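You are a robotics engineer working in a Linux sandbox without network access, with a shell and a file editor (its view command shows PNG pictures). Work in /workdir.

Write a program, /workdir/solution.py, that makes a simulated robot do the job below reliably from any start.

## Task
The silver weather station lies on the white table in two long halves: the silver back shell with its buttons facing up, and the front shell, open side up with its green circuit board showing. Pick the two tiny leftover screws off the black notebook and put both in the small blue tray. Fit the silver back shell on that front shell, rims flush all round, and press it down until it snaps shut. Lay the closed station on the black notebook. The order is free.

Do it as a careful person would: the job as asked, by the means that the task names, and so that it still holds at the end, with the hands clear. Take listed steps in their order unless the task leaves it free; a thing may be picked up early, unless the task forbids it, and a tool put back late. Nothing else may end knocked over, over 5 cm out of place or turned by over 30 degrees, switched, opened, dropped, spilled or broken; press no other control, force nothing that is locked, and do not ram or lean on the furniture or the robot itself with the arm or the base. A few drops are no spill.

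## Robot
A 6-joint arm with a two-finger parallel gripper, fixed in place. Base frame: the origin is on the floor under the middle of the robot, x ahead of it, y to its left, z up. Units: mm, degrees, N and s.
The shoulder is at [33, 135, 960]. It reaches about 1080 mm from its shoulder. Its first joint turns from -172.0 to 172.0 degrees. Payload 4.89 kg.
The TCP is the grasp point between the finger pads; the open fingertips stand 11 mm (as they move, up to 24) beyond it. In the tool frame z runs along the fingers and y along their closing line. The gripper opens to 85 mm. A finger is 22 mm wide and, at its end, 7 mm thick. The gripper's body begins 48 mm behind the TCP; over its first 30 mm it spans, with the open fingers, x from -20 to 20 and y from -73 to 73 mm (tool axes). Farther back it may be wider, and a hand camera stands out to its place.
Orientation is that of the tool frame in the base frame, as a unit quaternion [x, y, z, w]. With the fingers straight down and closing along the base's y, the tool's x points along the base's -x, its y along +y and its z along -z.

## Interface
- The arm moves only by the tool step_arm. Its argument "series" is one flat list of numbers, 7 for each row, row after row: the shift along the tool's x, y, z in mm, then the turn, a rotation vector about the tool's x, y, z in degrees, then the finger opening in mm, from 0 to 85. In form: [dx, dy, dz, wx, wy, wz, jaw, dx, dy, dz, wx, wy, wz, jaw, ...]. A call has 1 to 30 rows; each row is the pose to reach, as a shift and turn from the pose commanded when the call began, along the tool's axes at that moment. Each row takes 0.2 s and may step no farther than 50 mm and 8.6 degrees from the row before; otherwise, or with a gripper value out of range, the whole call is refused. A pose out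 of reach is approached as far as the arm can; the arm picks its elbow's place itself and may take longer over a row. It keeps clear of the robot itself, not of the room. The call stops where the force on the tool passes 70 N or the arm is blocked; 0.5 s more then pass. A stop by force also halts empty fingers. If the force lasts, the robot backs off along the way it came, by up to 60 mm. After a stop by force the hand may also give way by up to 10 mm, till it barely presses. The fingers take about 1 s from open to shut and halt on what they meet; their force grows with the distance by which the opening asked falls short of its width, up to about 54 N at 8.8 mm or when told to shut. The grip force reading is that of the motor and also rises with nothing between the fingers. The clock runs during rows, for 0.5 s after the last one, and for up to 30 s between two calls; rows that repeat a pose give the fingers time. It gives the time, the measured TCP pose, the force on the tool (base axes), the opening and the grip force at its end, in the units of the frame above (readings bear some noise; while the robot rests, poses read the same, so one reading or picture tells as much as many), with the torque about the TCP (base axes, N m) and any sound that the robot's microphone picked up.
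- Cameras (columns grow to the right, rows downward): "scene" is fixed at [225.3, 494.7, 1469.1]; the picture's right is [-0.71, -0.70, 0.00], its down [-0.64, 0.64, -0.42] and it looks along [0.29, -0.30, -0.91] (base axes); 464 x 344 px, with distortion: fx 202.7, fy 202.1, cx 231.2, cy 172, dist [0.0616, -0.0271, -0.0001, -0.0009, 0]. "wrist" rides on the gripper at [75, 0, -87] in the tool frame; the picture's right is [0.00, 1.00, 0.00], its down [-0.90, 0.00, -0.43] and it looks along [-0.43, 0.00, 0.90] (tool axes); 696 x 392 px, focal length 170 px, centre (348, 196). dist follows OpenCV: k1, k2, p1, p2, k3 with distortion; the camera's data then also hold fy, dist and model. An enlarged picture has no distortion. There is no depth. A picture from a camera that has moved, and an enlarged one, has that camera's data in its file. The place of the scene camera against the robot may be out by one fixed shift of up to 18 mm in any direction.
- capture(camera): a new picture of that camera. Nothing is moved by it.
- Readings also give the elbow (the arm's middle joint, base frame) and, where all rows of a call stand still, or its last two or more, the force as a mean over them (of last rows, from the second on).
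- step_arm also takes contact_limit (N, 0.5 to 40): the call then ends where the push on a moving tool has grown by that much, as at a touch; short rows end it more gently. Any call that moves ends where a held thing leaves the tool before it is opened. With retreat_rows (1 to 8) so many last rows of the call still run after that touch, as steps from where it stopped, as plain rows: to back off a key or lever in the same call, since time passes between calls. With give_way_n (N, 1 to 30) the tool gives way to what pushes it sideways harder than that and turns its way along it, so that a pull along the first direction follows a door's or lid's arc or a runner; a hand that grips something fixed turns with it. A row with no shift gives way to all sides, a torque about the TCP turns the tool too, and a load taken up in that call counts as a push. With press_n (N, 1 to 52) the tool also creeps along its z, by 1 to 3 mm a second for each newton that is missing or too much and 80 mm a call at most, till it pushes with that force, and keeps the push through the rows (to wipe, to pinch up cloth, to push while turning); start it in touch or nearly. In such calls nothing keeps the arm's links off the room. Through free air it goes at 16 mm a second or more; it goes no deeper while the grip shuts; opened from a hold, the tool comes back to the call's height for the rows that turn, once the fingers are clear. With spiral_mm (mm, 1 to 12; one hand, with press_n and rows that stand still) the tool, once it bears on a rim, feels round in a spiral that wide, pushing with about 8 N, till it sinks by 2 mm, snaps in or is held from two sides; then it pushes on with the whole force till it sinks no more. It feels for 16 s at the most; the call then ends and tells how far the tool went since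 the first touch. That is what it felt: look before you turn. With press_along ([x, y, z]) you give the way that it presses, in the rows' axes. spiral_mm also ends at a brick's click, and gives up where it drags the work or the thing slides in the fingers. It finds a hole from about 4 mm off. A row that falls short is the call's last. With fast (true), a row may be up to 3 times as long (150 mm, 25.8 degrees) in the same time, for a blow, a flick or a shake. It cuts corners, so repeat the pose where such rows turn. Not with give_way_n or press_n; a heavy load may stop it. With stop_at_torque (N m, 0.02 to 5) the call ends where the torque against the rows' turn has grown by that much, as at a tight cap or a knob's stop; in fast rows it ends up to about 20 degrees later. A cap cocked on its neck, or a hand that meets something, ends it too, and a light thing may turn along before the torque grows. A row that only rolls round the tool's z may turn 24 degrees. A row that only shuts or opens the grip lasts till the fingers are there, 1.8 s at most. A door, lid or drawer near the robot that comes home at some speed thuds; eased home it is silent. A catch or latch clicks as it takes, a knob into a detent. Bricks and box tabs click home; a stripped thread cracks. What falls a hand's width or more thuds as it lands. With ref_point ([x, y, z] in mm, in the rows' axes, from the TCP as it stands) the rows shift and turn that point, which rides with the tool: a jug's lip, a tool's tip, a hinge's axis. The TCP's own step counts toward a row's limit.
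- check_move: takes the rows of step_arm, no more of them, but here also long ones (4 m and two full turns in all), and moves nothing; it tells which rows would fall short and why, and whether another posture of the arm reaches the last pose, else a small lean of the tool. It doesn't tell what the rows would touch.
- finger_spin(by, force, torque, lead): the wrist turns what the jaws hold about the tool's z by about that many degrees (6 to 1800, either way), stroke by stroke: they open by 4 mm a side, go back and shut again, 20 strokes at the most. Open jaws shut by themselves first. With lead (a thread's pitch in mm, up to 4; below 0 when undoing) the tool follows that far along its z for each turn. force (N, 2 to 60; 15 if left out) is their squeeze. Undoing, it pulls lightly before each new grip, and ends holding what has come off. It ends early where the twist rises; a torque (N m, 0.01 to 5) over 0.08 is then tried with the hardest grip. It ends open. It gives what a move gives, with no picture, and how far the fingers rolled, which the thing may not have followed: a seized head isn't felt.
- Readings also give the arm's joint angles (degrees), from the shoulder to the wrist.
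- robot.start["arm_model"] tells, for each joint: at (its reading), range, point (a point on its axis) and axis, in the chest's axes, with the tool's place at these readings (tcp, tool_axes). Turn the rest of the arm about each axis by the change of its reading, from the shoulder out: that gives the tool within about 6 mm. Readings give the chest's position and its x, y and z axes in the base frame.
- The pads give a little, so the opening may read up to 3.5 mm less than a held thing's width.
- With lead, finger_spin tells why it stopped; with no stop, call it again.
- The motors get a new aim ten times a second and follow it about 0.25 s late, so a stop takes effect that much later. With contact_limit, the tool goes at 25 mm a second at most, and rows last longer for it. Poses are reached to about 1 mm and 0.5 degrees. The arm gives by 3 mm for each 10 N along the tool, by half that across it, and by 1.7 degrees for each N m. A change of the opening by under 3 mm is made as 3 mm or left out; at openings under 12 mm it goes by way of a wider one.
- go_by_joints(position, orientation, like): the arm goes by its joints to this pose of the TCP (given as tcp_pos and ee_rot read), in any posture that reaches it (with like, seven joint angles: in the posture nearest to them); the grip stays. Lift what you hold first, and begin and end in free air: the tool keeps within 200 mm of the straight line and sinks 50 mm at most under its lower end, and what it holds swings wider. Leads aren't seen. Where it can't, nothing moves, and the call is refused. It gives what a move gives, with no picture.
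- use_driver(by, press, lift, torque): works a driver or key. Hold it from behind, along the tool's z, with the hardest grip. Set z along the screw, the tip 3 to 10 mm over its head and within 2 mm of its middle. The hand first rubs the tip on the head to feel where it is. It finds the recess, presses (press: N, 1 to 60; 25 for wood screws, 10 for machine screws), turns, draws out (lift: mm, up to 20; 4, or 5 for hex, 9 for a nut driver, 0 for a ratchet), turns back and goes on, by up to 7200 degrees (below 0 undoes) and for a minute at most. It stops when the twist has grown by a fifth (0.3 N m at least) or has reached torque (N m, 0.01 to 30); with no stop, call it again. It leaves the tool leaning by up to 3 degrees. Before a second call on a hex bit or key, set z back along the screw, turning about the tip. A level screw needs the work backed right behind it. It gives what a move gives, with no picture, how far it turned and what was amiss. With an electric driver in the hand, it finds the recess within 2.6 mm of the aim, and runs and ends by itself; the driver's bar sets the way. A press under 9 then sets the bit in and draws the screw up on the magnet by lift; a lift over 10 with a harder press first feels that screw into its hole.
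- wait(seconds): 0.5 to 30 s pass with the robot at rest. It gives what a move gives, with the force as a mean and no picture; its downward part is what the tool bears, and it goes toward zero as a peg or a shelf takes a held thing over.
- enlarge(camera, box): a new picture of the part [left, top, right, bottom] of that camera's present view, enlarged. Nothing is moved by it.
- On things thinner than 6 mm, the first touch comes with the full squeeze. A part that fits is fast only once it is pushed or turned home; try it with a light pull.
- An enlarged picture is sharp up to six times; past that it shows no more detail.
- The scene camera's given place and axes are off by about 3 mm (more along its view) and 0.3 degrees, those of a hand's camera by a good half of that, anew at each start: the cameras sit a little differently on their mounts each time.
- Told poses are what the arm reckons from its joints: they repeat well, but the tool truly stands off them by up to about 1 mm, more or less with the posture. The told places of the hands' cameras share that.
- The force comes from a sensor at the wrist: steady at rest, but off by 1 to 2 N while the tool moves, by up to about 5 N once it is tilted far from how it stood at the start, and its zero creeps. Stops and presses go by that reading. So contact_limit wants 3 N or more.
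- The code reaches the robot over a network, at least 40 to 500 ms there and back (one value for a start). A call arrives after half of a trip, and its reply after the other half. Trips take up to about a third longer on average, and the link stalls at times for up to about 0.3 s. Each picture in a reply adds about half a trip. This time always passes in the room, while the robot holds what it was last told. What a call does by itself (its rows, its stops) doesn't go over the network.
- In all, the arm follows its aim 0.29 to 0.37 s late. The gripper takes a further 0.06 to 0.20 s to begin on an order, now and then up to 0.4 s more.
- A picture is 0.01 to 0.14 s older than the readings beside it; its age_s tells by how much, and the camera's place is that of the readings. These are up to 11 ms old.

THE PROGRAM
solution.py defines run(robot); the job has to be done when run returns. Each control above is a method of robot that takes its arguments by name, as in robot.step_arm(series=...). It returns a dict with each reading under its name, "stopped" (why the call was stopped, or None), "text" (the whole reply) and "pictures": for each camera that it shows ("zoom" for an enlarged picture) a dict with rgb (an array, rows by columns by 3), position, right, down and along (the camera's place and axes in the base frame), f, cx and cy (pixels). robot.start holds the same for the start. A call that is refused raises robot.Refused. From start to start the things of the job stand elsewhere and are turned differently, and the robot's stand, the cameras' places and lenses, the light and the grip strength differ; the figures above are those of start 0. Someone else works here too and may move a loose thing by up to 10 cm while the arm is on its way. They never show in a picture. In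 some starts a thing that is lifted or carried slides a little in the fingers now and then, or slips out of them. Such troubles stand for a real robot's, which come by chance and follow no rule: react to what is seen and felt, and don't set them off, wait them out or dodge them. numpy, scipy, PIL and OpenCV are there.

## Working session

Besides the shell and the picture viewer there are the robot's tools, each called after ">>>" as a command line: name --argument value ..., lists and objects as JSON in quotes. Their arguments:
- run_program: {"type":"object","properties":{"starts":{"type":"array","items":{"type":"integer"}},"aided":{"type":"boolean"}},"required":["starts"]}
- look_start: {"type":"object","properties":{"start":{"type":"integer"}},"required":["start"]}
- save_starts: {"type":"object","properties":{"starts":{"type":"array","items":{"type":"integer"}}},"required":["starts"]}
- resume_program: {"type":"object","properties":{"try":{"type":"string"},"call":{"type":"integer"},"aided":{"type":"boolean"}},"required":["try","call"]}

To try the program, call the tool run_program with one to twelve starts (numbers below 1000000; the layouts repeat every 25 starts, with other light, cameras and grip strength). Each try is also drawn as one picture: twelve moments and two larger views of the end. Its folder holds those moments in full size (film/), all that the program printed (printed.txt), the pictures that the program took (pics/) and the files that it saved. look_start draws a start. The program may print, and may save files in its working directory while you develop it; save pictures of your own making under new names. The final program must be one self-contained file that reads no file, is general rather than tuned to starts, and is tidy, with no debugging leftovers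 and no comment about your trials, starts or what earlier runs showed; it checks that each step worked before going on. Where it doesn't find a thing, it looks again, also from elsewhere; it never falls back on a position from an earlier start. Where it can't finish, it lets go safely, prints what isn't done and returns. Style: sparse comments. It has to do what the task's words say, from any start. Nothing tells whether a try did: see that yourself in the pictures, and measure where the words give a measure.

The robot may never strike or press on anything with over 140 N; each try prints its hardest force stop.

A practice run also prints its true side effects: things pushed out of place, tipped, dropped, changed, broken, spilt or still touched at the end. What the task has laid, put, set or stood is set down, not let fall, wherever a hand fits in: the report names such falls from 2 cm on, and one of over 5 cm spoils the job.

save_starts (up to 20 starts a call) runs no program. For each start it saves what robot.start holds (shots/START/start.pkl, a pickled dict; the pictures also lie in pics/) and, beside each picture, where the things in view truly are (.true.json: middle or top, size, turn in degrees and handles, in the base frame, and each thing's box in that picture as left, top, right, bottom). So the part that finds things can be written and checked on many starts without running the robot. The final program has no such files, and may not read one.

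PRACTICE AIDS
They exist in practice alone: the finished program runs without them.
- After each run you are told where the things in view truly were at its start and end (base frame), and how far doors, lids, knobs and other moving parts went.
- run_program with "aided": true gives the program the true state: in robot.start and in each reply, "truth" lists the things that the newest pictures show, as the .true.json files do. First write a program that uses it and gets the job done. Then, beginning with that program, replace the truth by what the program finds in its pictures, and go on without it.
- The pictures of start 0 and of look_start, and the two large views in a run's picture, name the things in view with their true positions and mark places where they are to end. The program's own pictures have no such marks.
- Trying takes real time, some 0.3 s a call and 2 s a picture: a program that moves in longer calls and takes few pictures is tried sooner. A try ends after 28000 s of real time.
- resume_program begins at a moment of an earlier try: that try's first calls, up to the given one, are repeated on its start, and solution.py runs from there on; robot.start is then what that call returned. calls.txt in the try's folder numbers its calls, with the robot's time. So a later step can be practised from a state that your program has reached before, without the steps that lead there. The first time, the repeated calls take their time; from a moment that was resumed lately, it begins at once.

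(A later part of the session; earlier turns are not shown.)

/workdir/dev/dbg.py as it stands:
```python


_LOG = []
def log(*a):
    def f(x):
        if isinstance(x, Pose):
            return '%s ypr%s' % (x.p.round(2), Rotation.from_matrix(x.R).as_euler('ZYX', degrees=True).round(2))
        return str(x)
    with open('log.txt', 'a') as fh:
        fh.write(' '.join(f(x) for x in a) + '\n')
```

```bash
cd /workdir && grep -h 'force on the tool passed\|blocked' runs/0[34]*/log.txt | cut -c1-260 | tail -30
```

```text
     > 23.2 [771.9, -126.1, 947.8] [-7.8, 4.0, 3.7] 82.1 1.3 {} stopped in row 10: the force on the tool passed its limit at 83 N (the readings are from after the stop); the commanded pose is now the measured one  
     > 45.9 [773.2, -121.9, 946.4] [-7.5, 3.8, 0.5] 85.6 0.6 {} stopped in row 10: the force on the tool passed its limit at 86 N (the readings are from after the stop); the commanded pose is now the measured one  
     > 68.4 [775.5, -118.8, 947.2] [-6.9, 2.7, 1.2] 84.8 1.9 {} stopped in row 9: the force on the tool passed its limit at 86 N (the readings are from after the stop); the commanded pose is now the measured one  
     > 90.3 [773.8, -121.5, 948.1] [-4.3, 1.0, 1.6] 84.5 2.0 {} stopped in row 10: the force on the tool passed its limit at 82 N (the readings are from after the stop); the commanded pose is now the measured one  
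     > 112.3 [793.2, -89.3, 943.1] [-1.2, 1.0, 0.4] 85.3 0.0 {} stopped in row 8: the force on the tool passed its limit at 70 N (the readings are from after the stop); the commanded pose is now the measured one  
     > 133.0 [769.6, -128.8, 947.9] [-6.1, 2.1, 0.2] 85.6 0.7 {} stopped in row 10: the force on the tool passed its limit at 88 N (the readings are from after the stop); the commanded pose is now the measured one  
     > 155.5 [794.5, -87.8, 943.3] [-0.3, -0.6, 0.0] 85.3 0.1 {} stopped in row 8: the force on the tool passed its limit at 70 N (the readings are from after the stop); the commanded pose is now the measured one  
     > 176.8 [772.8, -124.0, 947.3] [-8.1, 3.8, 2.7] 85.3 1.7 {} stopped in row 10: the force on the tool passed its limit at 76 N (the readings are from after the stop); the commanded pose is now the measured one  
     > 199.4 [775.5, -119.2, 947.9] [-4.2, 1.7, 1.4] 83.2 2.4 {} stopped in row 9: the force on the tool passed its limit at 71 N (the readings are from after the stop); the commanded pose is now the measured one  
     > 221.4 [768.2, -131.4, 946.9] [-7.5, 2.3, 0.8] 85.6 1.2 {} stopped in row 10: the force on the tool passed its limit at 129 N (the readings are from after the stop); the commanded pose is now the measured one  
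     > 243.0 [777.6, -112.5, 947.1] [-1.2, 0.7, 0.5] 83.7 2.5 {} stopped in row 9: the force on the tool passed its limit at 70 N (the readings are from after the stop); the commanded pose is now the measured one  
     > 266.6 [673.6, 319.2, 800.3] [0.8, -1.0, 3.4] 0.0 44.3 {} stopped in row 3: the force on the tool passed its limit at 70 N (the readings are from after the stop); the commanded pose is now the measured one  
     > 309.4 [726.4, 286.2, 798.9] [-0.4, 0.2, 2.5] 7.6 0.1 {} stopped in row 1: the force on the tool passed its limit at 70 N (the readings are from after the stop); the commanded pose is now the measured one  
     > 288.1 [709.1, 330.1, 800.3] [0.7, 0.0, 0.5] 1.2 0.1 {} stopped in row 4: the force on the tool passed its limit at 70 N (the readings are from after the stop); the commanded pose is now the measured one  
     > 373.9 [680.7, 364.3, 801.1] [0.0, 0.3, 0.4] 0.0 44.8 {} stopped in row 1: the force on the tool passed its limit at 70 N (the readings are from after the stop); the commanded pose is now the measured one  
     > 665.5 [716.4, 314.3, 798.2] [-0.6, 0.0, 0.5] 1.5 50.9 {} stopped in row 3: the force on the tool passed its limit at 132 N (the readings are from after the stop); the commanded pose is now the measured one  
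     > 164.5 [758.6, 311.9, 800.1] [-0.6, -0.5, 0.5] 0.0 29.6 {} stopped in row 3: the force on the tool passed its limit at 70 N (the readings are from after the stop); the commanded pose is now the measured one  
     > 1035.0 [777.4, 259.4, 800.2] [-1.3, 0.6, 0.8] 0.0 41.1 {} stopped in row 3: the force on the tool passed its limit at 70 N (the readings are from after the stop); the commanded pose is now the measured one  
     > 1108.6 [787.9, 264.3, 799.6] [-2.7, 0.2, 4.6] 0.0 39.5 {'contact_limit': 3} stopped in row 7: the force on the tool passed its limit at 70 N (the readings are from after the stop); the commanded pose is now the measured one  
     > 1353.5 [812.9, 279.5, 799.8] [-0.7, -0.2, 1.3] 0.0 39.8 {} stopped in row 2: the force on the tool passed its limit at 70 N (the readings are from after the stop); the commanded pose is now the measured one  
     > 1441.8 [771.3, 310.6, 800.5] [0.0, 0.7, 4.1] 0.0 43.9 {} stopped in row 2: the force on the tool passed its limit at 70 N (the readings are from after the stop); the commanded pose is now the measured one  
     > 235.8 [665.1, 320.6, 801.0] [-0.9, 0.5, 1.9] 0.0 43.2 {} stopped in row 3: the force on the tool passed its limit at 70 N (the readings are from after the stop); the commanded pose is now the measured one  
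     > 214.6 [753.1, 407.6, 799.5] [0.0, 0.1, -0.7] 0.0 43.0 {} stopped in row 5: the force on the tool passed its limit at 70 N (the readings are from after the stop); the commanded pose is now the measured one  
     > 829.6 [815.5, 588.3, 787.4] [-1.2, 0.1, 1.9] 0.0 8.3 {} stopped in row 1: the force on the tool passed its limit at 84 N (the readings are from after the stop); the commanded pose is now the measured one  
     > 217.0 [745.9, 399.0, 796.6] [0.0, -0.5, -2.0] 0.0 43.5 {} stopped in row 4: the force on the tool passed its limit at 70 N (the readings are from after the stop); the commanded pose is now the measured one  
     > 150.2 [668.4, 317.0, 799.2] [0.5, 0.4, 4.8] 0.0 38.1 {} stopped in row 3: the force on the tool passed its limit at 92 N (the readings are from after the stop); the commanded pose is now the measured one  
```

```bash
cd /workdir && cat dev/build.sh && dev/build.sh final && wc -l solution.py && sed -n 1,330p solution.py
```

```text
#!/bin/bash
cd /workdir
if [ "$1" = final ]; then grep -v '# dbg$' dev/main.py > solution.py; else cat dev/main.py dev/dbg.py "$@" > solution.py; fi
python3 -m py_compile solution.py && wc -l solution.py
955 solution.py
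955 solution.py
"""Close the weather station, put the loose screws in the tray and lay the station on the notebook."""
from collections import namedtuple
from functools import lru_cache
from itertools import chain, cycle, islice, permutations, product

import cv2
import numpy as np
from scipy import ndimage
from scipy.optimize import least_squares
from scipy.spatial.transform import Rotation

UP = np.array([0.0, 0.0, 1.0])
SHOULDER = np.array([33.0, 135.0, 960.0])
TABLE = 760.0
CLEAR = TABLE + 95      # TCP height at which the hand passes over everything on the table
LOW = 26.0              # height over the table at which a screw is carried
TIP = 23.8              # nearly shut fingertips beyond the TCP
OPEN = 85.0
MARK_RES = 0.125        # mm per pixel at which the shells' marks are sought
FINE = 0.16             # the same for screws

# Both shells have x toward the wide end; z is zero on the front's rim and on the back's top.
RIM = 12.0              # front shell's rim over the table
BACK = 19.5             # top of the loose back shell over the table
SHUT = 18.8             # back's top over the front's rim when snapped
SEATED = 19.85          # the same when it only rests on the catches
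GRIP_X = -8.0
COVER = 13.0            # notebook's top over the table
AXIS = 1.5              # middle of a lying screw over the ground
SIZES = {'notebook': (105, 77.5), 'tray': (45, 35), 'back': (118, 43)}      # half length and width
# Ways to pinch a screw, as (twist, how far beside it the fingers land, lean), the surest first.
PINCHES = sorted(product(range(-80, 81, 20), range(-16, 17, 4), (0, 3, 6, 9, 13, 18, 24, 30, 36)),
                 key=lambda way: abs(way[0]) / 6 + abs(way[1]) / 3 + way[2])
POSTS = [(x, s * y) for x, y in ((-108, 21.74), (-22, 26.87), (92, 28)) for s in (1, -1)]
CHIPS = [(-88.85, 13.4), (-66.8, 5.4), (-44.83, 7.4), (-22.8, 9.4), (-0.8, 11.4), (21.2, 13.4)]
MARKS = {
    'front': [('post', (x, y, 0)) for x, y in POSTS] + [('chip', (x, y, -4.1)) for x, y in CHIPS],
    'back': [('hole', (x, y, 0)) for x, y in POSTS]
    + [('slits', (-29.2, 0, 0)), ('grill', (2.66, 0, 0)), ('keyhole', (81.95, 0, 0))],
}


class Trouble(Exception):
    """A step did not work; it may be tried again."""


# ---------------------------------------------------------------- geometry

class Pose(namedtuple('Pose', 'R p')):
    def at(self, x=0.0, y=0.0, z=0.0):
        return self.p + self.R @ (x, y, z)

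    def __matmul__(self, other):
        return Pose(self.R @ other.R, self.at(*other.p))

    def inverse(self):
        return Pose(self.R.T, -self.R.T @ self.p)

    def moved(self, shift):
        return Pose(self.R, self.p + shift)

    def at_height(self, z):
        return Pose(self.R, np.r_[self.p[:2], z])

    @property
    def yaw(self):
        return bearing(self.R[:, 0])

    @property
    def tilt(self):
        return np.degrees(np.arccos(min(1.0, abs(self.R[2, 2]))))


def bearing(v):
    return np.degrees(np.arctan2(v[1], v[0]))


def wrap(angle, period=360):
    return (angle + period / 2) % period - period / 2


def apart(a, b):
    return np.linalg.norm((a - b)[:2])


def turn(vector):
    return Rotation.from_rotvec(np.radians(vector)).as_matrix()


def turn_of(R):
    return np.degrees(Rotation.from_matrix(R).as_rotvec())


def level(yaw):
    return turn(yaw * UP)


def down(yaw, lean=0.0):
    """Tool axes with the camera's side toward yaw and the fingers leaning away from it."""
    return level(yaw) @ turn((180, 0, 0)) @ turn((0, -lean, 0))


def detour(station, a, b):
    """The corners to pass between a and b so as to keep off the station."""
    corners = [station.at(x, y) for x in (-165, 165) for y in (-95, 95)]

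    def cost(via):
        legs = list(zip([a, *via], [*via, b]))
        local = abs((np.concatenate([np.linspace(p, q, 40) for p, q in legs]) - station.p) @ station.R)
        depth = np.minimum(145 - local[:, 0], 75 - local[:, 1]).max()
        return sum(apart(p, q) for p, q in legs) + 10 * max(depth, 0)

    return min((via for n in range(3) for via in permutations(corners, n)), key=cost)


# Columns: the picture's right, its down and the line of sight, in the tool's frame.
LENS = Pose(np.array([[0, -0.9022, -0.4313], [1, 0, 0], [0, -0.4313, 0.9022]]), np.array([75.0, 0, -87]))
GRIP = Pose(down(180), np.array([GRIP_X, 0, 0]))


# ---------------------------------------------------------------- vision

def project(pic, X):
    d = np.asarray(X, float) - pic['position']
    depth = np.maximum(d @ pic['along'], 1e-3)
    return np.stack([pic['cx'] + pic['f'] * (d @ pic['right']) / depth,
                     pic['cy'] + pic['f'] * (d @ pic['down']) / depth], -1)


def slide_to(pic, X, z):
    """The point at height z on the line of sight through X."""
    ray = X - pic['position']
    return pic['position'] + ray * (z - pic['position'][2]) / ray[2]


def grid(a, b, res):
    return np.meshgrid(*(np.arange(-round(h / res), round(h / res) + 1) * res for h in (a, b)))


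def past_hand(right, below, spread):
    """Whether a line of sight passes the fingers, which are spread from 0 to 1."""
    between = (abs(right) < min(0.33, 0.45 * spread - 0.05)) & (below < 0.64)
    return (below < 0.06 + 0.07 * spread) | between | (abs(right) > 0.42 * spread + 1.45 * below)


def flatten(pic, image, plane, a, b, res):
    """The image as it lies on a plane, and where that plane is in view past the hand."""
    x, y = grid(a, b, res)
    uv = project(pic, plane.p + x[..., None] * plane.R[:, 0] + y[..., None] * plane.R[:, 1]) - 0.5
    u, v = np.clip(uv, -1, 9999).astype(np.float32).transpose(2, 0, 1)
    seen = (u > 0) & (u < image.shape[1] - 1) & (v > 0) & (v < image.shape[0] - 1)
    seen &= past_hand((u - pic['cx']) / pic['f'], (v - pic['cy']) / pic['f'], pic['opening'] / OPEN)
    return cv2.remap(image, u, v, cv2.INTER_LINEAR, borderMode=cv2.BORDER_REPLICATE), seen


def blur(image, sigma):
    return cv2.GaussianBlur(image.astype(np.float32), (0, 0), sigma)


def brightness(rgb):
    return np.log(rgb.astype(np.float32).mean(2) + 20)


def blueness(rgb):
    c = np.log(rgb.astype(np.float32) + 20)
    blue = c[..., 2] - c[..., 0]
    return np.clip(blue - np.median(blue), 0, 0.8)


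def box(x, y, x0, x1, half):
    return (x > x0) & (x < x1) & (abs(y) < half)


def outline(x, y):
    return (x > -116) & (x < 117 - y * y / 140) & (abs(y) < 35.6 + 0.0575 * x)


def draw_front(x, y):
    return np.select([box(x, y, 92, 109, 12), box(x, y, -97, 69, 18), outline(x, y)], [-0.3, -0.8, -1.6], 0.0)


def draw_back(x, y):
    holes = [np.hypot(x - a, y - b) < 2.6 for a, b in POSTS] + [np.hypot(x - 82, y) < 4, box(x, y, 82, 92, 1.6)]
    buttons = [np.hypot(x - 45.5, abs(y) - b) < 4.3 for b in (5.7, 17.2)]
    vents = box(x, y, -36, -22, 11) | box(x, y, -12, 17, 9)
    parts = [np.any(holes, 0), np.any(buttons, 0), box(x, y, 34, 56, 24), vents, box(x, y, 62, 74, 15)]
    return np.select(parts, [-0.9, -0.2, -0.9, -0.42, -0.1], -0.27)


def draw_notebook(x, y):
    return -1.1 * box(x, y, -105, 105, 77.5)


def draw_tray(x, y):
    return 0.8 * box(x, y, -45, 45, 35)


# A match needs a score of at least `least`, and loses some where less than the part `shown` is in view.
Look = namedtuple('Look', 'draw feature size heights period least shown')
LOOKS = {
    'front': Look(draw_front, brightness, (128, 52), (RIM,), 360, 0.70, 0.96),
    'back': Look(draw_back, brightness, (112, 27), (BACK, RIM + SHUT, COVER + RIM + SHUT), 360, 0.70, 0.96),
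    'notebook': Look(draw_notebook, brightness, (120, 92), (COVER,), 180, 0.75, 0.9),
    'tray': Look(draw_tray, blueness, (62, 52), (10,), 180, 0.70, 0.55),
}


def match(pic, image, look, centre, yaws, reach, res):
    """The best place of a thing's drawing for each yaw, as (score, pose), best first."""
    x, y = grid(*look.size, res)
    steps = (np.arange(4) - 1.5) * res / 4
    drawing = blur(np.mean([look.draw(x + i, y + j) for i in steps for j in steps], 0), 0.8)
    drawing -= drawing.mean()

    def mean(values, weights=np.ones_like(drawing)):
        return cv2.matchTemplate(values.astype(np.float32), weights, cv2.TM_CCORR) / drawing.size

    hits = []
    for yaw in yaws:
        plane = Pose(level(yaw), centre)
        flat, seen = flatten(pic, image, plane, look.size[0] + reach, look.size[1] + reach, res)
        if not seen.any():
            continue
        flat = blur(np.where(seen, flat - np.median(flat[seen]), 0), 0.7) * seen
        shown = np.maximum(mean(seen), 0.1)
        light, drawn = mean(flat) / shown, mean(seen, drawing) / shown
        spread = np.maximum(mean(seen, drawing ** 2) / shown - drawn ** 2, 0.3 * drawing.var())
        contrast = np.maximum((mean(flat * flat) / shown - light ** 2) / spread, 0.3)
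        score = (mean(flat, drawing) / shown - light * drawn) / spread / np.sqrt(contrast)
        score *= np.minimum(1, 2.5 / contrast) * np.clip(1 + 5 * (shown - look.shown), 0, 1)
        j, i = np.unravel_index(score.argmax(), score.shape)
        place = plane.at((i - (score.shape[1] - 1) / 2) * res, (j - (score.shape[0] - 1) / 2) * res)
        hits.append((score[j, i], Pose(plane.R, place)))
    return sorted(hits, key=lambda hit: -hit[0])


def spot(pic, kind, around, reach):
    """A thing's pose to a few millimetres, or None."""
    look = LOOKS[kind]
    image = look.feature(pic['rgb'])
    hits = [(look.least, None)]
    for height in look.heights:
        centre, guesses = np.r_[around[:2], TABLE + height], []
        for _, pose in match(pic, blur(image, 1.0), look, centre, np.arange(0, look.period, 6), reach, 3.0):
            if len(guesses) < 4 and all(apart(pose.p, g.p) > 30 or abs(wrap(pose.yaw - g.yaw)) > 20 for g in guesses):
                guesses.append(pose)
                hits += match(pic, image, look, pose.p, pose.yaw + np.arange(-6, 7), 10, 1.0)[:1]
    return max(hits, key=lambda hit: hit[0])[1]


def draw_mark(kind):
    a, b = {'slits': (8, 13), 'grill': (16, 12), 'keyhole': (5, 5), 'chip': (2.25, 1.75)}.get(kind, (3.5, 3.5))
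    x, y = grid(a, b, MARK_RES)
    r = np.hypot(x, y)

    def bars(width, *spec):
        return np.any([(abs(abs(x) - c) < width) & (abs(y) < half) for c, half in spec], 0)

    light = {'post': (r < 2.85) & (r > 0.75), 'hole': r > 2.55, 'chip': box(x, y, -1.2, 1.2, 0.75),
             'slits': ~bars(0.7, (2, 10.8), (6, 10.8)), 'grill': ~bars(0.8, (13.75, 6.9), (8.25, 8.5), (2.75, 10)),
             'keyhole': (r > 3.8) & ~box(x, y, 0, 9, 1.6)}[kind]
    return blur(light, 1.2), a, b


def find_mark(pic, plane, kind, reach):
    """The pixel of a small mark that lies within reach of the plane's origin, or None."""
    drawing, a, b = draw_mark(kind)
    flat, seen = flatten(pic, pic['rgb'], plane, a + reach, b + reach, MARK_RES)
    if not seen.any():
        return None
    score = cv2.matchTemplate(flat.astype(np.float32).mean(2), drawing, cv2.TM_CCOEFF_NORMED)
    score[cv2.matchTemplate((~seen).astype(np.float32), np.ones_like(drawing), cv2.TM_CCORR) > 0.5] = 0
    j, i = np.unravel_index(score.argmax(), score.shape)
    if score[j, i] < 0.78 or not (0 < i < score.shape[1] - 1 and 0 < j < score.shape[0] - 1):
        return None

    def peak(before, top, after):
        return (after - before) / max(2 * (2 * top - before - after), 1e-9)

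    x, y = i + peak(*score[j, i - 1:i + 2]), j + peak(*score[j - 1:j + 2, i])
    return project(pic, plane.at(x * MARK_RES - reach, y * MARK_RES - reach))


def fit_shell(pics, kind, pose):
    """A shell's full pose from its marks, given a rough one; None if too few marks agree."""
    for reach in (18, 4, 1.5):
        found = [(pic, mark, find_mark(pic, Pose(pose.R, pose.at(*mark)), name, reach))
                 for pic in pics for name, mark in MARKS[kind] if name != 'chip' or reach < 5]
        found = [f for f in found if f[2] is not None]
        if len(found) < 2:
            return None

        def changed(w, pose=pose):
            return Pose(pose.R @ turn(w[:3] / 2), pose.p + w[3:])

        def misses(w):
            trial = changed(w)
            return np.concatenate([project(pic, trial.at(*mark)) - pixel for pic, mark, pixel in found] + [w * stiff])

        stiff = np.array([1, 1, 0.1, 0.05, 0.05, 0.5]) * (0.5 if reach > 5 else 0.01)
        result = least_squares(misses, np.zeros(6), loss='soft_l1', f_scale=0.5)
        pose = changed(result.x)
    errors = np.linalg.norm(result.fun[:-6].reshape(-1, 2), axis=1)
    good = np.array(list({mark for (_, mark, _), error in zip(found, errors) if error < 1.2}))
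    return pose if len(good) >= 4 and np.ptp(good[:, 0]) > 60 and np.ptp(good[:, 1]) > 40 else None


def disc(size):
    return cv2.getStructuringElement(cv2.MORPH_ELLIPSE, (size, size))


def darkness(flat, seen):
    """Where something much darker than the table lies."""
    return flat < np.percentile(flat[seen], 75) - 0.9


def dark_spots(pic, centre):
    """Points of the cord and of other dark things round a screw on the table."""
    flat, seen = flatten(pic, blur(brightness(pic['rgb']), 3), Pose(np.eye(3), centre), 30, 30, 0.5)
    x, y = grid(30, 30, 0.5)
    return centre + np.dstack([x, y, 0 * x])[darkness(flat, seen) & seen]


def footprint(pic, z):
    """The middle, on the plane at height z, of what a picture shows, and its half sizes there."""
    height, width = pic['rgb'].shape[:2]
    rays = [pic['f'] * pic['along'] + (u - pic['cx']) * pic['right'] + (v - pic['cy']) * pic['down']
            for u in (0, width) for v in (0, height)]
    R = level(bearing(pic['right']))
    corners = np.array([slide_to(pic, pic['position'] + ray, z) for ray in rays]) @ R
```

```bash
cd /workdir && sed -n 330,660p solution.py
```

```text
    corners = np.array([slide_to(pic, pic['position'] + ray, z) for ray in rays]) @ R
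    return Pose(R, R @ (corners.min(0) + corners.max(0)) / 2), *np.minimum(np.ptp(corners, axis=0)[:2] / 2, 120)


def patches(mask, x, y):
    """Yields each patch of a mask that has a screw's size: its pixels and the pose, with x toward the head."""
    mask = cv2.morphologyEx(np.uint8(mask), cv2.MORPH_CLOSE, disc(5))
    labels, _ = ndimage.label(cv2.morphologyEx(mask, cv2.MORPH_OPEN, disc(9)))
    for label, part in enumerate(ndimage.find_objects(labels), 1):
        patch = labels[part] == label
        if not 14 < patch.sum() * FINE ** 2 < 60:
            continue
        points = np.c_[x[part][patch], y[part][patch]]
        axes = np.linalg.svd(points - points.mean(0), full_matrices=False)[2]
        spread = points @ axes.T
        length, width = np.ptp(spread, axis=0)
        middle = (spread.min(0) + spread.max(0)) / 2 @ axes
        head = axes[0] * np.sign(spread[:, 0] @ spread[:, 1] ** 2)
        if 5 < length < 14 and 3.2 < width < 7.5:
            yield labels == label, Pose(level(bearing(head)), np.r_[middle, 0])


def find_screws(pic, z):
    """Poses of the screws at height z in a sharp enlargement: patches of fine detail, or small light ones."""
    plane, a, b = footprint(pic, z)
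    flat, seen = flatten(pic, brightness(pic['rgb']), plane, a, b, FINE)
    if not seen.any():
        return []
    flat = blur(flat, 0.6)
    detail = cv2.morphologyEx(flat, cv2.MORPH_CLOSE, disc(9)) - cv2.morphologyEx(flat, cv2.MORPH_OPEN, disc(9))
    grain = cv2.medianBlur(np.uint8(np.minimum(detail * 1000, 255)), 81) / 1000
    rough = blur(detail, 2) > 1.5 * grain + 0.03
    if z < TABLE + 3:
        rough &= cv2.dilate(np.uint8(darkness(blur(flat, 3), seen)), disc(11)) == 0
    light = cv2.morphologyEx(blur(flat, 1), cv2.MORPH_TOPHAT, disc(35)) > 0.3
    screws = []
    for mask in (rough | light, rough):
        for patch, pose in patches(mask, *grid(a, b, FINE)):
            screw = plane @ pose
            if seen[patch].all() and rough[patch].mean() > 0.5 and all(apart(screw.p, s.p) > 6 for s in screws):
                screws.append(screw)
    return screws


def shine(pic, screw):
    """How much a screw glints, and how much lighter it is than the ground round it."""
    flat, _ = flatten(pic, brightness(pic['rgb']), screw, 9, 9, 0.2)
    x, y = grid(9, 9, 0.2)
    body = box(x, y, -4, 4, 1.2)
    glint = cv2.morphologyEx(flat, cv2.MORPH_TOPHAT, disc(9))
    return glint[body].mean(), flat[body].mean() - np.median(flat[np.hypot(x, y) > 6])


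def on_spiral(book, place):
    """Whether a point lies on the wire loops along the notebook's near edge."""
    x, y, _ = book.inverse().at(*place)
    return abs(x) < 108 and 66 < -y * np.sign(book.R[:, 1] @ book.p) < 90


def tray_contents(pic, tray):
    """Where screws lie in the tray: glinting grey islands in its blue; one of double size counts twice."""
    res, floor = 0.25, tray.at_height(TABLE + 5)
    flat, _ = flatten(pic, blueness(pic['rgb']), floor, 60, 50, res)
    red, _ = flatten(pic, brightness(pic['rgb'][..., :1]), floor, 60, 50, res)
    x, y = grid(60, 50, res)
    blue = blur(flat, 1.0) > 0.5 * np.median(flat[box(x, y, -30, 30, 20)])
    glint = cv2.morphologyEx(blur(red, 0.7), cv2.MORPH_TOPHAT, disc(13)) > 0.45
    islands = ndimage.binary_fill_holes(blue) & ~blue
    labels, count = ndimage.label(cv2.dilate(np.uint8(islands), disc(5)))
    parts = [part for label in range(1, count + 1) if glint[part := islands & (labels == label)].any()]
    return [floor.at(x[part].mean(), y[part].mean())
            for part in parts for least in (4, 28) if least < part.sum() * res ** 2 < 60]


def notebook_under(pic, book):
    """Whether the dark cover shows on both sides of the station, and ends where it should."""
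    image = brightness(pic['rgb'])

    def samples(x):
        return [np.median(flatten(pic, image, Pose(book.R, book.at(x, y)), 4, 3, 1)[0]) for y in (-62, 62)]

    return max(samples(-85) + samples(-45)) < max(samples(-125)) - 0.3


# ---------------------------------------------------------------- arm

class Arm:
    def __init__(self, robot):
        self.robot, self.reading = robot, robot.start
        self.aim, self.jaw = self.pose, OPEN
        self.snapped = False
        self.bumped = False

    @property
    def pose(self):
        return Pose(Rotation.from_quat(self.reading['ee_rot']).as_matrix(), np.array(self.reading['tcp_pos'], float))

    @property
    def opening(self):
        return self.reading['opening']

    @property
    def holding(self):
        return self.opening > self.jaw + 1.2 and self.reading['finger_force'] > 0.5

    def row(self, pose):
        change = self.aim.inverse() @ pose
        return [float(v) for v in (*change.p, *turn_of(change.R), self.jaw)]

    def way(self, goal, step):
        """Poses on the straight line to the goal; the wrist rolls the way that avoids its end stop."""
        def split(pose):
            free = bearing(pose.p) + 170
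            return np.r_[pose.p, free + wrap(pose.yaw - free), turn_of(down(pose.yaw).T @ pose.R)]

        a, b = split(self.aim), split(goal)
        n = max(1, np.linalg.norm((b - a)[:3]) / step, (abs(b[3] - a[3]) + np.linalg.norm((b - a)[4:])) / 8)
        return [Pose(down(c[3]) @ turn(c[4:]), c[:3]) for c in np.linspace(a, b, int(np.ceil(n)) + 1)[1:]]

    def follow(self, poses, **options):
        """Run through the poses; returns why the arm stopped early, if it did."""
        if self.bumped and not options:
            options = {'contact_limit': 15}
        for k in range(0, len(poses), 20):
            part = poses[k:k + 20]
            self.reading = self.robot.step_arm(series=[v for pose in part for v in self.row(pose)], **options)
            self.aim = part[-1]
            heard = str(self.reading.get('heard'))
            self.snapped = 'snap' in heard or (self.snapped and 'pop' not in heard)
            if self.reading['stopped'] or 'short by' in self.reading['text']:
                self.aim = self.pose
                return self.reading['stopped'] or 'out of reach'
        return None

    def move(self, goal, step=40, hold=1, **options):
        stop = self.follow(self.way(goal, step) + [goal] * hold, **options)
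        if stop:
            self.bumped |= 'passed its limit' in stop or 'blocked' in stop
            raise Trouble(stop)

    def rise(self, z, step=25):
        if self.aim.p[2] < z - 1:
            self.move(self.aim.at_height(z), step, hold=0)

    def travel(self, goal, jaw=OPEN):
        """Go with an empty hand, over the things on the table."""
        if apart(goal.p, self.aim.p) > 25 or np.linalg.norm(turn_of(self.aim.R.T @ goal.R)) > 15:
            self.rise(CLEAR)
            self.jaw = jaw
            if goal.p[2] < CLEAR:
                self.move(goal.at_height(CLEAR), hold=0)
        self.jaw = jaw
        if goal.p[2] < CLEAR - 25:
            self.move(goal, step=5, hold=3, contact_limit=8)
        else:
            self.move(goal, hold=3)

    def grip(self, jaw, hold=3):
        self.jaw = jaw
        self.follow([self.aim] * hold)

    def touch(self, depth, force=4, step=1.0):
        """Go down until something is met; tells whether it was."""
        return bool(self.follow(self.way(self.aim.moved(-depth * UP), step), contact_limit=force))

    def press(self, forces):
        """Push down ever harder until a snap is heard, then back off."""
        start = self.pose
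        for force in forces:
            self.follow([self.aim] * 8, press_n=force)
            if self.snapped:
                break
        self.follow(self.way(self.aim.moved(60 * UP), 8) + [self.aim.moved(60 * UP)] * 2)
        self.aim = self.pose
        self.rise(start.p[2] + 25)

    def reaches(self, pose, spare=25):
        outward = level(bearing(pose.p))[:, 0]
        reply = self.robot.check_move(series=self.row(pose.moved(spare * outward)))
        return 'every row is in reach' in reply

    def view(self, target, distance, lean=0, swing=0):
        """Bring the camera to look at a point, leaning the hand outward where it is far."""
        for lean in range(lean, 50, 10):
            R = down(bearing(target) + 180 + swing, lean)
            pose = Pose(R, target - distance * (R @ turn((0, -10, 0)) @ UP) - R @ LENS.p)
            if self.reaches(pose):
                return self.travel(pose)
        raise Trouble('a place to look from is out of reach')

    def capture(self):
        return dict(self.robot.capture(camera='wrist')['pictures']['wrist'], opening=self.opening)

    def zoom(self, target, half):
        wide = self.robot.start['pictures']['wrist']
        height, width = wide['rgb'].shape[:2]
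        x, y, z = (self.pose @ LENS).inverse().at(*target)
        size = np.array([half, half * height / width])
        middle = np.array([wide['cx'], wide['cy']]) + wide['f'] * np.array([x, y]) / z
        middle = np.clip(middle, size, (width, height) - size)
        corners = [int(v) for v in (*(middle - size), *(middle + size))]
        return dict(self.robot.enlarge(camera='wrist', box=corners)['pictures']['zoom'], opening=self.opening)


# ---------------------------------------------------------------- job

class Job:
    def __init__(self, robot):
        self.arm = Arm(robot)
        self.seen = {}
        self.front = None
        self.home = None
        self.held = None
        self.shut_height = None
        self.placed = 0
        self.handled = None
        self.search_swings = cycle((0, 25, -25))
        self.skew = 0.0

    def sightings(self, kind):
        """Yields where a thing may lie: where it was, where it shows from close by the robot, and by the others."""
        if kind in self.seen:
            yield self.seen[kind].p
        for swing in (0, 25, -25, 12, -12, 50, -50, 80, -80):
            known = [pose.p for pose in self.seen.values()] or [self.arm.robot.start['tcp_pos']]
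            heading = bearing(np.mean(known, 0) - SHOULDER) + swing
            outward = Pose(level(heading), SHOULDER)
            self.arm.travel(Pose(down(heading + 180, 30), outward.at(530)).at_height(TABLE + 270))
            pic = self.arm.capture()
            wanted = [other for other in LOOKS if other == kind or other not in self.seen]
            found = {other: pose for other in wanted if (pose := spot(pic, other, outward.at(680), 380))}
            self.seen.update(found)
            if kind in found:
                yield found[kind].p
        yield from [pose.p for pose in self.seen.values()]

    def find(self, kind):
        """A thing's rough pose, from a picture taken straight toward it."""
        for target in self.sightings(kind):
            for _ in range(3):
                self.arm.view(target, 275, lean=20)
                pose = spot(self.arm.capture(), kind, target, 250)
                if not pose:
                    break
                self.seen[kind] = pose
                if apart(pose.p, target) < 100:
                    return pose
                target = pose.p
        raise Trouble(f'the {kind} was not found')

    def measure(self, kind, guess, places=(-95, -20, 80), half=100):
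        return fit_shell([self.arm.zoom(guess.at(x), half) for x in places], kind, guess)

    def locate(self, kind):
        """A shell's exact pose, measured with the open hand right above its middle."""
        pose = self.seen.get(kind) or self.find(kind)
        for _ in range(5):
            above = (Pose(level(pose.yaw), pose.p) @ GRIP).moved(60 * UP)
            self.arm.travel(above)
            exact = self.measure(kind, pose)
            if exact and np.linalg.norm(exact.p - pose.p) < 12:
                self.seen[kind] = exact
                return exact
            pose = exact or self.find(kind)
        raise Trouble(f'the {kind} shell could not be measured')

    def grasp(self, top, depth):
        """Take the back shell, or the whole station, by its long sides."""
        arm = self.arm
        if top.tilt > 20:
            raise Trouble('the shell lies too steeply to be gripped')
        goal = (top @ GRIP).moved(-depth * UP)
        arm.move(goal.at_height(top.p[2] + 22), step=20, hold=0)
        arm.move(goal, step=5, contact_limit=6)
        arm.grip(55, hold=5)
        self.held = arm.pose.inverse() @ top
        if not 66 < arm.opening < 78:
            raise Trouble('the grip missed the shell')

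    def in_hand(self):
        """The pose of the held shell; keeps track of how it sits in the fingers."""
        arm = self.arm
        pose = arm.opening > 60 and self.measure('back', arm.pose @ self.held, (-95, -15), 120)
        if not pose:
            raise Trouble('the shell has slipped')
        self.held = arm.pose.inverse() @ pose
        self.seen['back'] = pose
        self.skew = self.held.p[1]      # the shell is truly centred, so this is the camera's error
        return pose

    def carry(self, pose, step=25, hold=1):
        self.arm.move(pose @ self.held.inverse(), step, hold)

    def let_go(self):
        """Set down whatever is held and take the hand clear."""
        arm = self.arm
        if arm.holding:
            arm.touch(arm.aim.p[2] - TABLE, step=2)
            arm.grip(min(OPEN, arm.opening + 14))
        if self.held:
            self.seen['back'], self.held = arm.pose @ self.held, None
        arm.follow(arm.way(arm.aim.at_height(max(CLEAR, arm.aim.p[2])), 15))

    # ------------------------------------------------------------ closing the station

    def misfit(self, back):
        """How far the back's ends stand beside, and how high over, their places on the front."""
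        ends = np.array([self.front.inverse().at(*back.at(x)) - (x, 0, 0) for x in (-110, 110)])
        return np.linalg.norm(ends[:, :2], axis=1).max(), ends[:, 2].max()

    def seat(self):
        """Lower the held back shell onto the front one until the rims engage."""
        arm = self.arm
        high = TABLE + BACK + 30
        for _ in range(5):
            arm.move(arm.aim.moved((high - (arm.pose @ self.held).p[2]) * UP), step=8)
            self.in_hand()
            side = self.front.R[:, 1] * np.sign(self.front.R[:, 1] @ self.front.p)
            self.carry(self.front.moved(85 * side).at_height(high), hold=3)
            front = self.measure('front', self.front, (-95, -10))
            if not front:
                self.front = None
                self.carry(self.home.at_height(high))
                raise Trouble('the front shell is not where it was')
            self.seen['front'] = self.front = Pose(level(front.yaw), np.r_[front.p[:2], self.front.p[2]])
            self.carry(self.front.at_height(high), hold=0)
            self.carry(self.front.moved((SEATED + 9) * UP), step=6, hold=2)
            for gap in (6, 3.5):
                back = self.in_hand()
                arm.move(self.front.moved((SEATED + gap) * UP) @ back.inverse() @ arm.aim, step=2, hold=2)
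            arm.touch(8, force=5, step=0.7)
```

```bash
cd /workdir && sed -n 660,960p solution.py
```

```text
            arm.touch(8, force=5, step=0.7)
            beside, over = self.misfit(self.in_hand())
            if arm.snapped or (beside < 1.4 and over < SEATED + 1.5):
                return
        raise Trouble('the rims did not engage')

    def fit_back(self):
        if self.front is None:
            front = self.locate('front')
            self.front = Pose(level(front.yaw), front.p)
        back = self.locate('back')
        if self.home is None:
            self.home = Pose(level(back.yaw), back.p)
        self.grasp(back, 0)
        self.seat()
        self.arm.grip(OPEN)
        self.held = None

    def press_shut(self, back):
        """Press on the back shell's middle with the shut fingers; returns its pose afterwards."""
        arm = self.arm
        arm.grip(0)
        arm.move(Pose(down(back.yaw + 180), back.p + (TIP + 6) * UP), step=15)
        if not arm.touch(16):
            raise Trouble('the fingers did not meet the shell')
        arm.press((30, 38, 45, 52))
        return self.locate('back')

    def close_station(self):
        arm = self.arm
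        if not arm.snapped:
            self.fit_back()
        back = self.locate('back')
        beside, before = self.misfit(back)
        if not arm.snapped and (beside > 2.5 or before > SEATED + 1.5):
            raise Trouble('the back shell does not sit flush')
        back = self.press_shut(back)
        if self.misfit(back)[1] > (SHUT + 1.3 if arm.snapped else min(SHUT + 0.4, before - 0.8)):
            raise Trouble('the station did not snap shut')
        arm.snapped, self.shut_height = True, back.p[2]

    # ------------------------------------------------------------ screws

    def close_views(self, kind):
        """Yields the pose of the notebook or the tray, each time with the camera over it from another side."""
        thing = self.find(kind)
        square = wrap(thing.yaw + 90 - bearing(thing.p), 180) if kind == 'notebook' else 0
        for swing in (square, square - 30):
            self.arm.view(thing.p, 200, swing=swing)
            thing = self.seen[kind] = spot(self.arm.capture(), kind, thing.p, 130) or thing
            yield thing

    def screws_in_tray(self):
        for tray in self.close_views('tray'):
            places = tray_contents(self.arm.zoom(tray.p, 90), tray)
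            if len(places) >= min(self.placed, 2):
                break
        return places

    def over(self, kind, points, margin):
        thing = self.seen[kind]
        return (abs((points - thing.p) @ thing.R)[..., :2] < np.add(SIZES[kind], margin)).all(-1)

    def screws_in(self, pic, z):
        """The screws that a picture shows on the notebook and the bare table, told from other specks by their shine."""
        book = self.seen['notebook']
        for screw in find_screws(pic, z):
            place = slide_to(pic, screw.p, TABLE + COVER + AXIS)
            others = [kind for kind in SIZES if kind in self.seen]
            if on_spiral(book, place):
                continue
            glint, lightness = shine(pic, screw)
            if self.over('notebook', place, -2):
                others.remove('notebook')
                likely = glint > 0.17 or lightness > 0.25
            else:
                place = slide_to(pic, screw.p, TABLE + AXIS)
                likely = lightness < 0.3 and glint > 0.11 + 0.2 * lightness
            hidden = any(self.over(kind, point, 0)
                         for kind in others for point in (place, slide_to(pic, place, self.seen[kind].p[2])))
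            if likely and not hidden:
                yield Pose(screw.R, place)

    def survey(self, centre):
        """What may be screws round a point that is in view, from six sharp enlargements."""
        tiles = [centre + level(self.arm.aim.yaw) @ (x, y, 0) for x in (-52, 0, 52) for y in (-50, 50)]
        found = []
        for tile in tiles:
            found += [screw for screw in self.screws_in(self.arm.zoom(tile, 58), centre[2])
                      if all(apart(screw.p, other.p) > 4 for other in found)]
        return found

    def laid(self):
        return {'back', 'notebook'} <= self.seen.keys() and self.over('notebook', self.seen['back'].p, 40)

    def on_notebook(self, views):
        for book in islice(self.close_views('notebook'), 0 if self.laid() else views):
            yield from (screw for screw in self.survey(book.at(z=AXIS)) if screw.p[2] > book.p[2])

    def strays(self):
        """Yields what may be screws on the table beside the way to the tray, nearest to the last one handled first."""
        way = np.linspace(self.seen['notebook'].p, self.seen['tray'].p, 8)
        centre = way[0] if self.handled is None else self.handled
        heading, swing = bearing(centre - SHOULDER), next(self.search_swings)
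        places = [Pose(level(heading + np.degrees(180 * k / out)), SHOULDER).at(out, 0, TABLE + AXIS - SHOULDER[2])
                  for out in (480, 630, 780, 930) for k in range(-3, 4)]
        for place in sorted(places, key=lambda p: apart(p, centre)):
            if min(apart(place, p) for p in way) < 220:
                self.arm.view(place, 200, swing=swing)
                yield from sorted(self.survey(place), key=lambda screw: apart(screw.p, centre))

    def plan_pinch(self, screw, clutter, bias):
        """The poses in which the fingertips land on free ground and in which they shut on a screw, or None."""
        on_table = screw.p[2] < TABLE + COVER
        free = bearing(screw.p) + 180
        rim = np.array([(x, y, 0) for x in np.linspace(-13, 13, 7) for y in np.linspace(-16, 16, 9)])

        @lru_cache(None)
        def astride(twist, lean):
            yaw = free + wrap(screw.yaw + twist - free, 180)
            R = down(yaw, lean)
            if lean:    # only the pads' low corner comes down far enough, so it goes to the head
                pose = Pose(R, screw.at(3.4, 0, -AXIS) + level(yaw) @ (bias, 0, 0) - R @ (11, self.skew, TIP))
            else:
                pose = Pose(R, screw.at(0, 0, -AXIS) - R @ (0, self.skew, TIP))
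            return pose if self.arm.reaches(pose, spare=15) else None

        for twist, shift, lean in PINCHES:
            if pinch := astride(twist, lean):
                ground = level(pinch.yaw)
                landing = pinch.moved(shift * ground[:, 0])
                tips = landing.at(z=TIP)
                covered = (abs((clutter - tips) @ ground)[:, :2] < (12, 15)).all(1).any()
                walled = any(self.over(kind, tips + rim @ ground.T, 0).any() for kind in SIZES if kind in self.seen)
                if not (on_table and (covered or walled)) and (not shift or self.arm.reaches(landing, spare=15)):
                    return landing, pinch
        return None

    def hover(self, screw, bias=0.0):
        """Look at a screw from just above; returns its pose and those for the pinch, or None."""
        plan = self.plan_pinch(screw, np.empty((0, 3)), bias)
        for _ in range(4):
            if not plan:
                return None
            above = plan[0].moved(33 * UP)
            self.arm.travel(above, jaw=50)
            pic = self.arm.zoom(screw.p, 58)
            near = [other for other in self.screws_in(pic, screw.p[2]) if apart(other.p, screw.p) < 40]
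            if not near:
                return None
            screw = min(near, key=lambda other: apart(other.p, screw.p))
            plan = self.plan_pinch(screw, dark_spots(pic, screw.p), bias)
            if plan and apart(plan[0].p, above.p) < 5 and abs(wrap(plan[0].yaw - above.yaw)) < 12:
                break
        return plan and (screw, *plan)

    def pick_screw(self, screw):
        """Pinch a screw off the ground; tells whether it is held."""
        arm = self.arm
        for bias in (1.5, 0, 3, -1, 2, 0.7):
            sighting = self.hover(screw, bias)
            if not sighting:
                return False
            screw, landing, pinch = sighting
            self.handled = screw.p
            arm.grip(14, hold=2)
            if arm.follow(arm.way(landing.moved(3 * UP), 5) + [landing.moved(3 * UP)] * 2, contact_limit=8):
                return False
            if not arm.touch(8, force=3) or abs(arm.pose.p[2] - pinch.p[2]) > 2.5:
                return False
            if apart(landing.p, pinch.p) > 1:
                arm.follow(arm.way(arm.aim.moved(pinch.p - landing.p), 2), contact_limit=10)
            arm.grip(9.5)
            arm.follow(arm.way(arm.aim.moved(-5 * UP), 2.5))    # bearing down, the tips cannot ride up the screw
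            arm.grip(0, hold=4)
            arm.follow(arm.way(pinch.moved(7 * UP), 3))
            if arm.holding:
                return True
        return False

    def fingertips_at(self, place):
        """A pose with the fingertips on the table's plane there, leaning as little as the reach allows."""
        for lean in range(0, 50, 10):
            R = down(bearing(place) + 180, lean)
            pose = Pose(R, np.r_[place[:2], TABLE] - R @ (0, 0, TIP) + 11 * np.sin(np.radians(lean)) * UP)
            if self.arm.reaches(pose.moved(LOW * UP)) and self.arm.reaches(pose):
                break
        return pose

    def tray_below(self, around):
        """The tray's pose as seen past the shut fingers, or None; a roll of the hand shows what they hide."""
        arm, start = self.arm, self.arm.aim
        tray = spot(arm.capture(), 'tray', around, 130)
        if not tray:
            arm.move(Pose(start.R @ turn((0, 0, 80)), start.p), hold=2)
            tray = spot(arm.capture(), 'tray', around, 130)
            arm.move(start)
        return tray

    def deliver_screw(self, taken):
        """Carry the held screw low, round the station, and set it on a free part of the tray's floor."""
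        arm, tray = self.arm, self.seen['tray']
        used = [place - tray.p for place in taken]
        offset = max((tray.R[:, 0] * x for x in (-12, 12)), key=lambda o: min((apart(o, u) for u in used), default=0))
        for _ in range(3):
            floor = self.fingertips_at(tray.p + offset)
            arm.rise(TABLE + LOW + TIP, step=8)
            for corner in detour(self.seen['back'], arm.aim.p, floor.p) if 'back' in self.seen else ():
                arm.move(Pose(arm.aim.R, corner).at_height(arm.aim.p[2]), step=18, hold=0)
            arm.move(floor.moved(LOW * UP), step=18, hold=2)
            last, tray = tray, self.tray_below(tray.p)
            if not tray:
                break
            if apart(tray.p, last.p) < 20:
                arm.touch(LOW + 3, force=3, step=1.5)
                if not arm.holding:
                    raise Trouble('the screw slipped')
                if arm.pose.p[2] < floor.p[2] + 13:
                    arm.move(arm.aim.moved(1.5 * UP), hold=0)
                    arm.grip(14)
                    arm.rise(CLEAR, step=12)
                    return
            self.seen['tray'] = tray
        raise Trouble('the tray is not where it was')

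    def clear_screws(self):
        for _ in range(5):
            taken = self.screws_in_tray()
            places = self.on_notebook(1) if len(taken) >= 2 else chain(self.on_notebook(2), self.strays())
            if not any(map(self.pick_screw, places)):
                if len(taken) >= 2 or (taken and self.placed >= 2):
                    return
                break
            try:
                self.deliver_screw(taken)
            finally:
                self.handled = self.arm.pose.p
            self.placed += 1
        raise Trouble('a screw is not in the tray')

    # ------------------------------------------------------------ laying the station

    def lay_station(self):
        arm = self.arm
        if any(map(self.hover, self.on_notebook(1))):
            raise Trouble('a screw still lies on the notebook')
        book, top = self.seen['notebook'], self.locate('back')
        goal = Pose(level(top.yaw + wrap(book.yaw - top.yaw, 180)), book.p)
        height = TABLE + COVER + RIM + SHUT
        self.grasp(top, 11)
        arm.move(arm.aim.moved(max(height + 14 - top.p[2], 14) * UP), step=6)
        self.in_hand()
        self.carry(goal.at_height(height + 14), hold=2)
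        if not notebook_under(arm.capture(), goal):
            self.carry(self.seen['front'].at_height(height + 14))
            self.in_hand()
            raise Trouble('the notebook is not where it was')
        self.in_hand()
        for _ in range(4):
            self.carry(goal.at_height(height + 6), step=5)
            arm.touch(16, force=5)
            if self.in_hand().tilt < 1.5:
                break
        arm.grip(OPEN)
        self.held = None
        top = self.locate('back')
        if apart(top.p, book.p) > 25 or top.tilt > 2 or abs(top.p[2] - height) > 6:
            raise Trouble('the station does not lie flat on the notebook')
        if not arm.snapped or top.p[2] > self.shut_height + COVER + 0.8:
            arm.snapped = False
            if self.press_shut(top).p[2] > self.shut_height + COVER + 0.8 and not arm.snapped:
                raise Trouble('the station has sprung open')


def attempt(job, step, tries):
    for _ in range(tries):
        try:
            step()
            return True
        except (Trouble, job.arm.robot.Refused) as why:
            print(f'{step.__name__}: {why}')
            job.let_go()
    return False


def run(robot):
    job = Job(robot)
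    closed = attempt(job, job.close_station, 5)
    cleared = attempt(job, job.clear_screws, 4)
    laid = closed and attempt(job, job.lay_station, 4)
    cleared = cleared or attempt(job, job.clear_screws, 2)      # the station may have hidden a screw
    job.let_go()
    for done, what in ((closed, 'closing the station'), (cleared, 'putting both screws in the tray'),
                       (laid, 'laying the station on the notebook')):
        if not done:
            print('Not done:', what)
```

```bash
cd /workdir && (python3 -m pyflakes solution.py 2>&1 || true); python3 - <<'E'
import ast,re
src=open('solution.py').read()
t=ast.parse(src)
names=[]
for n in ast.walk(t):
    if isinstance(n,(ast.FunctionDef,ast.ClassDef)): names.append(n.name)
for n in t.body:
    if isinstance(n,ast.Assign):
        for x in n.targets:
            if isinstance(x,ast.Name): names.append(x.id)
    if isinstance(n,(ast.Import,ast.ImportFrom)):
        names+= [a.asname or a.name for a in n.names]
for n in names:
    if len(re.findall(r'\b'+n+r'\b',src))<2: print('unused',n)
print(max(map(len,src.splitlines())), 'open(' in src, 'dbg' in src, 'truth' in src)
E
md5sum solution.py
```

```text
python3.13: No module named pyflakes
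unused run
unused __matmul__
120 False False False
b5ea4a5e2c253b505ecf13f497fd03ff  solution.py
```

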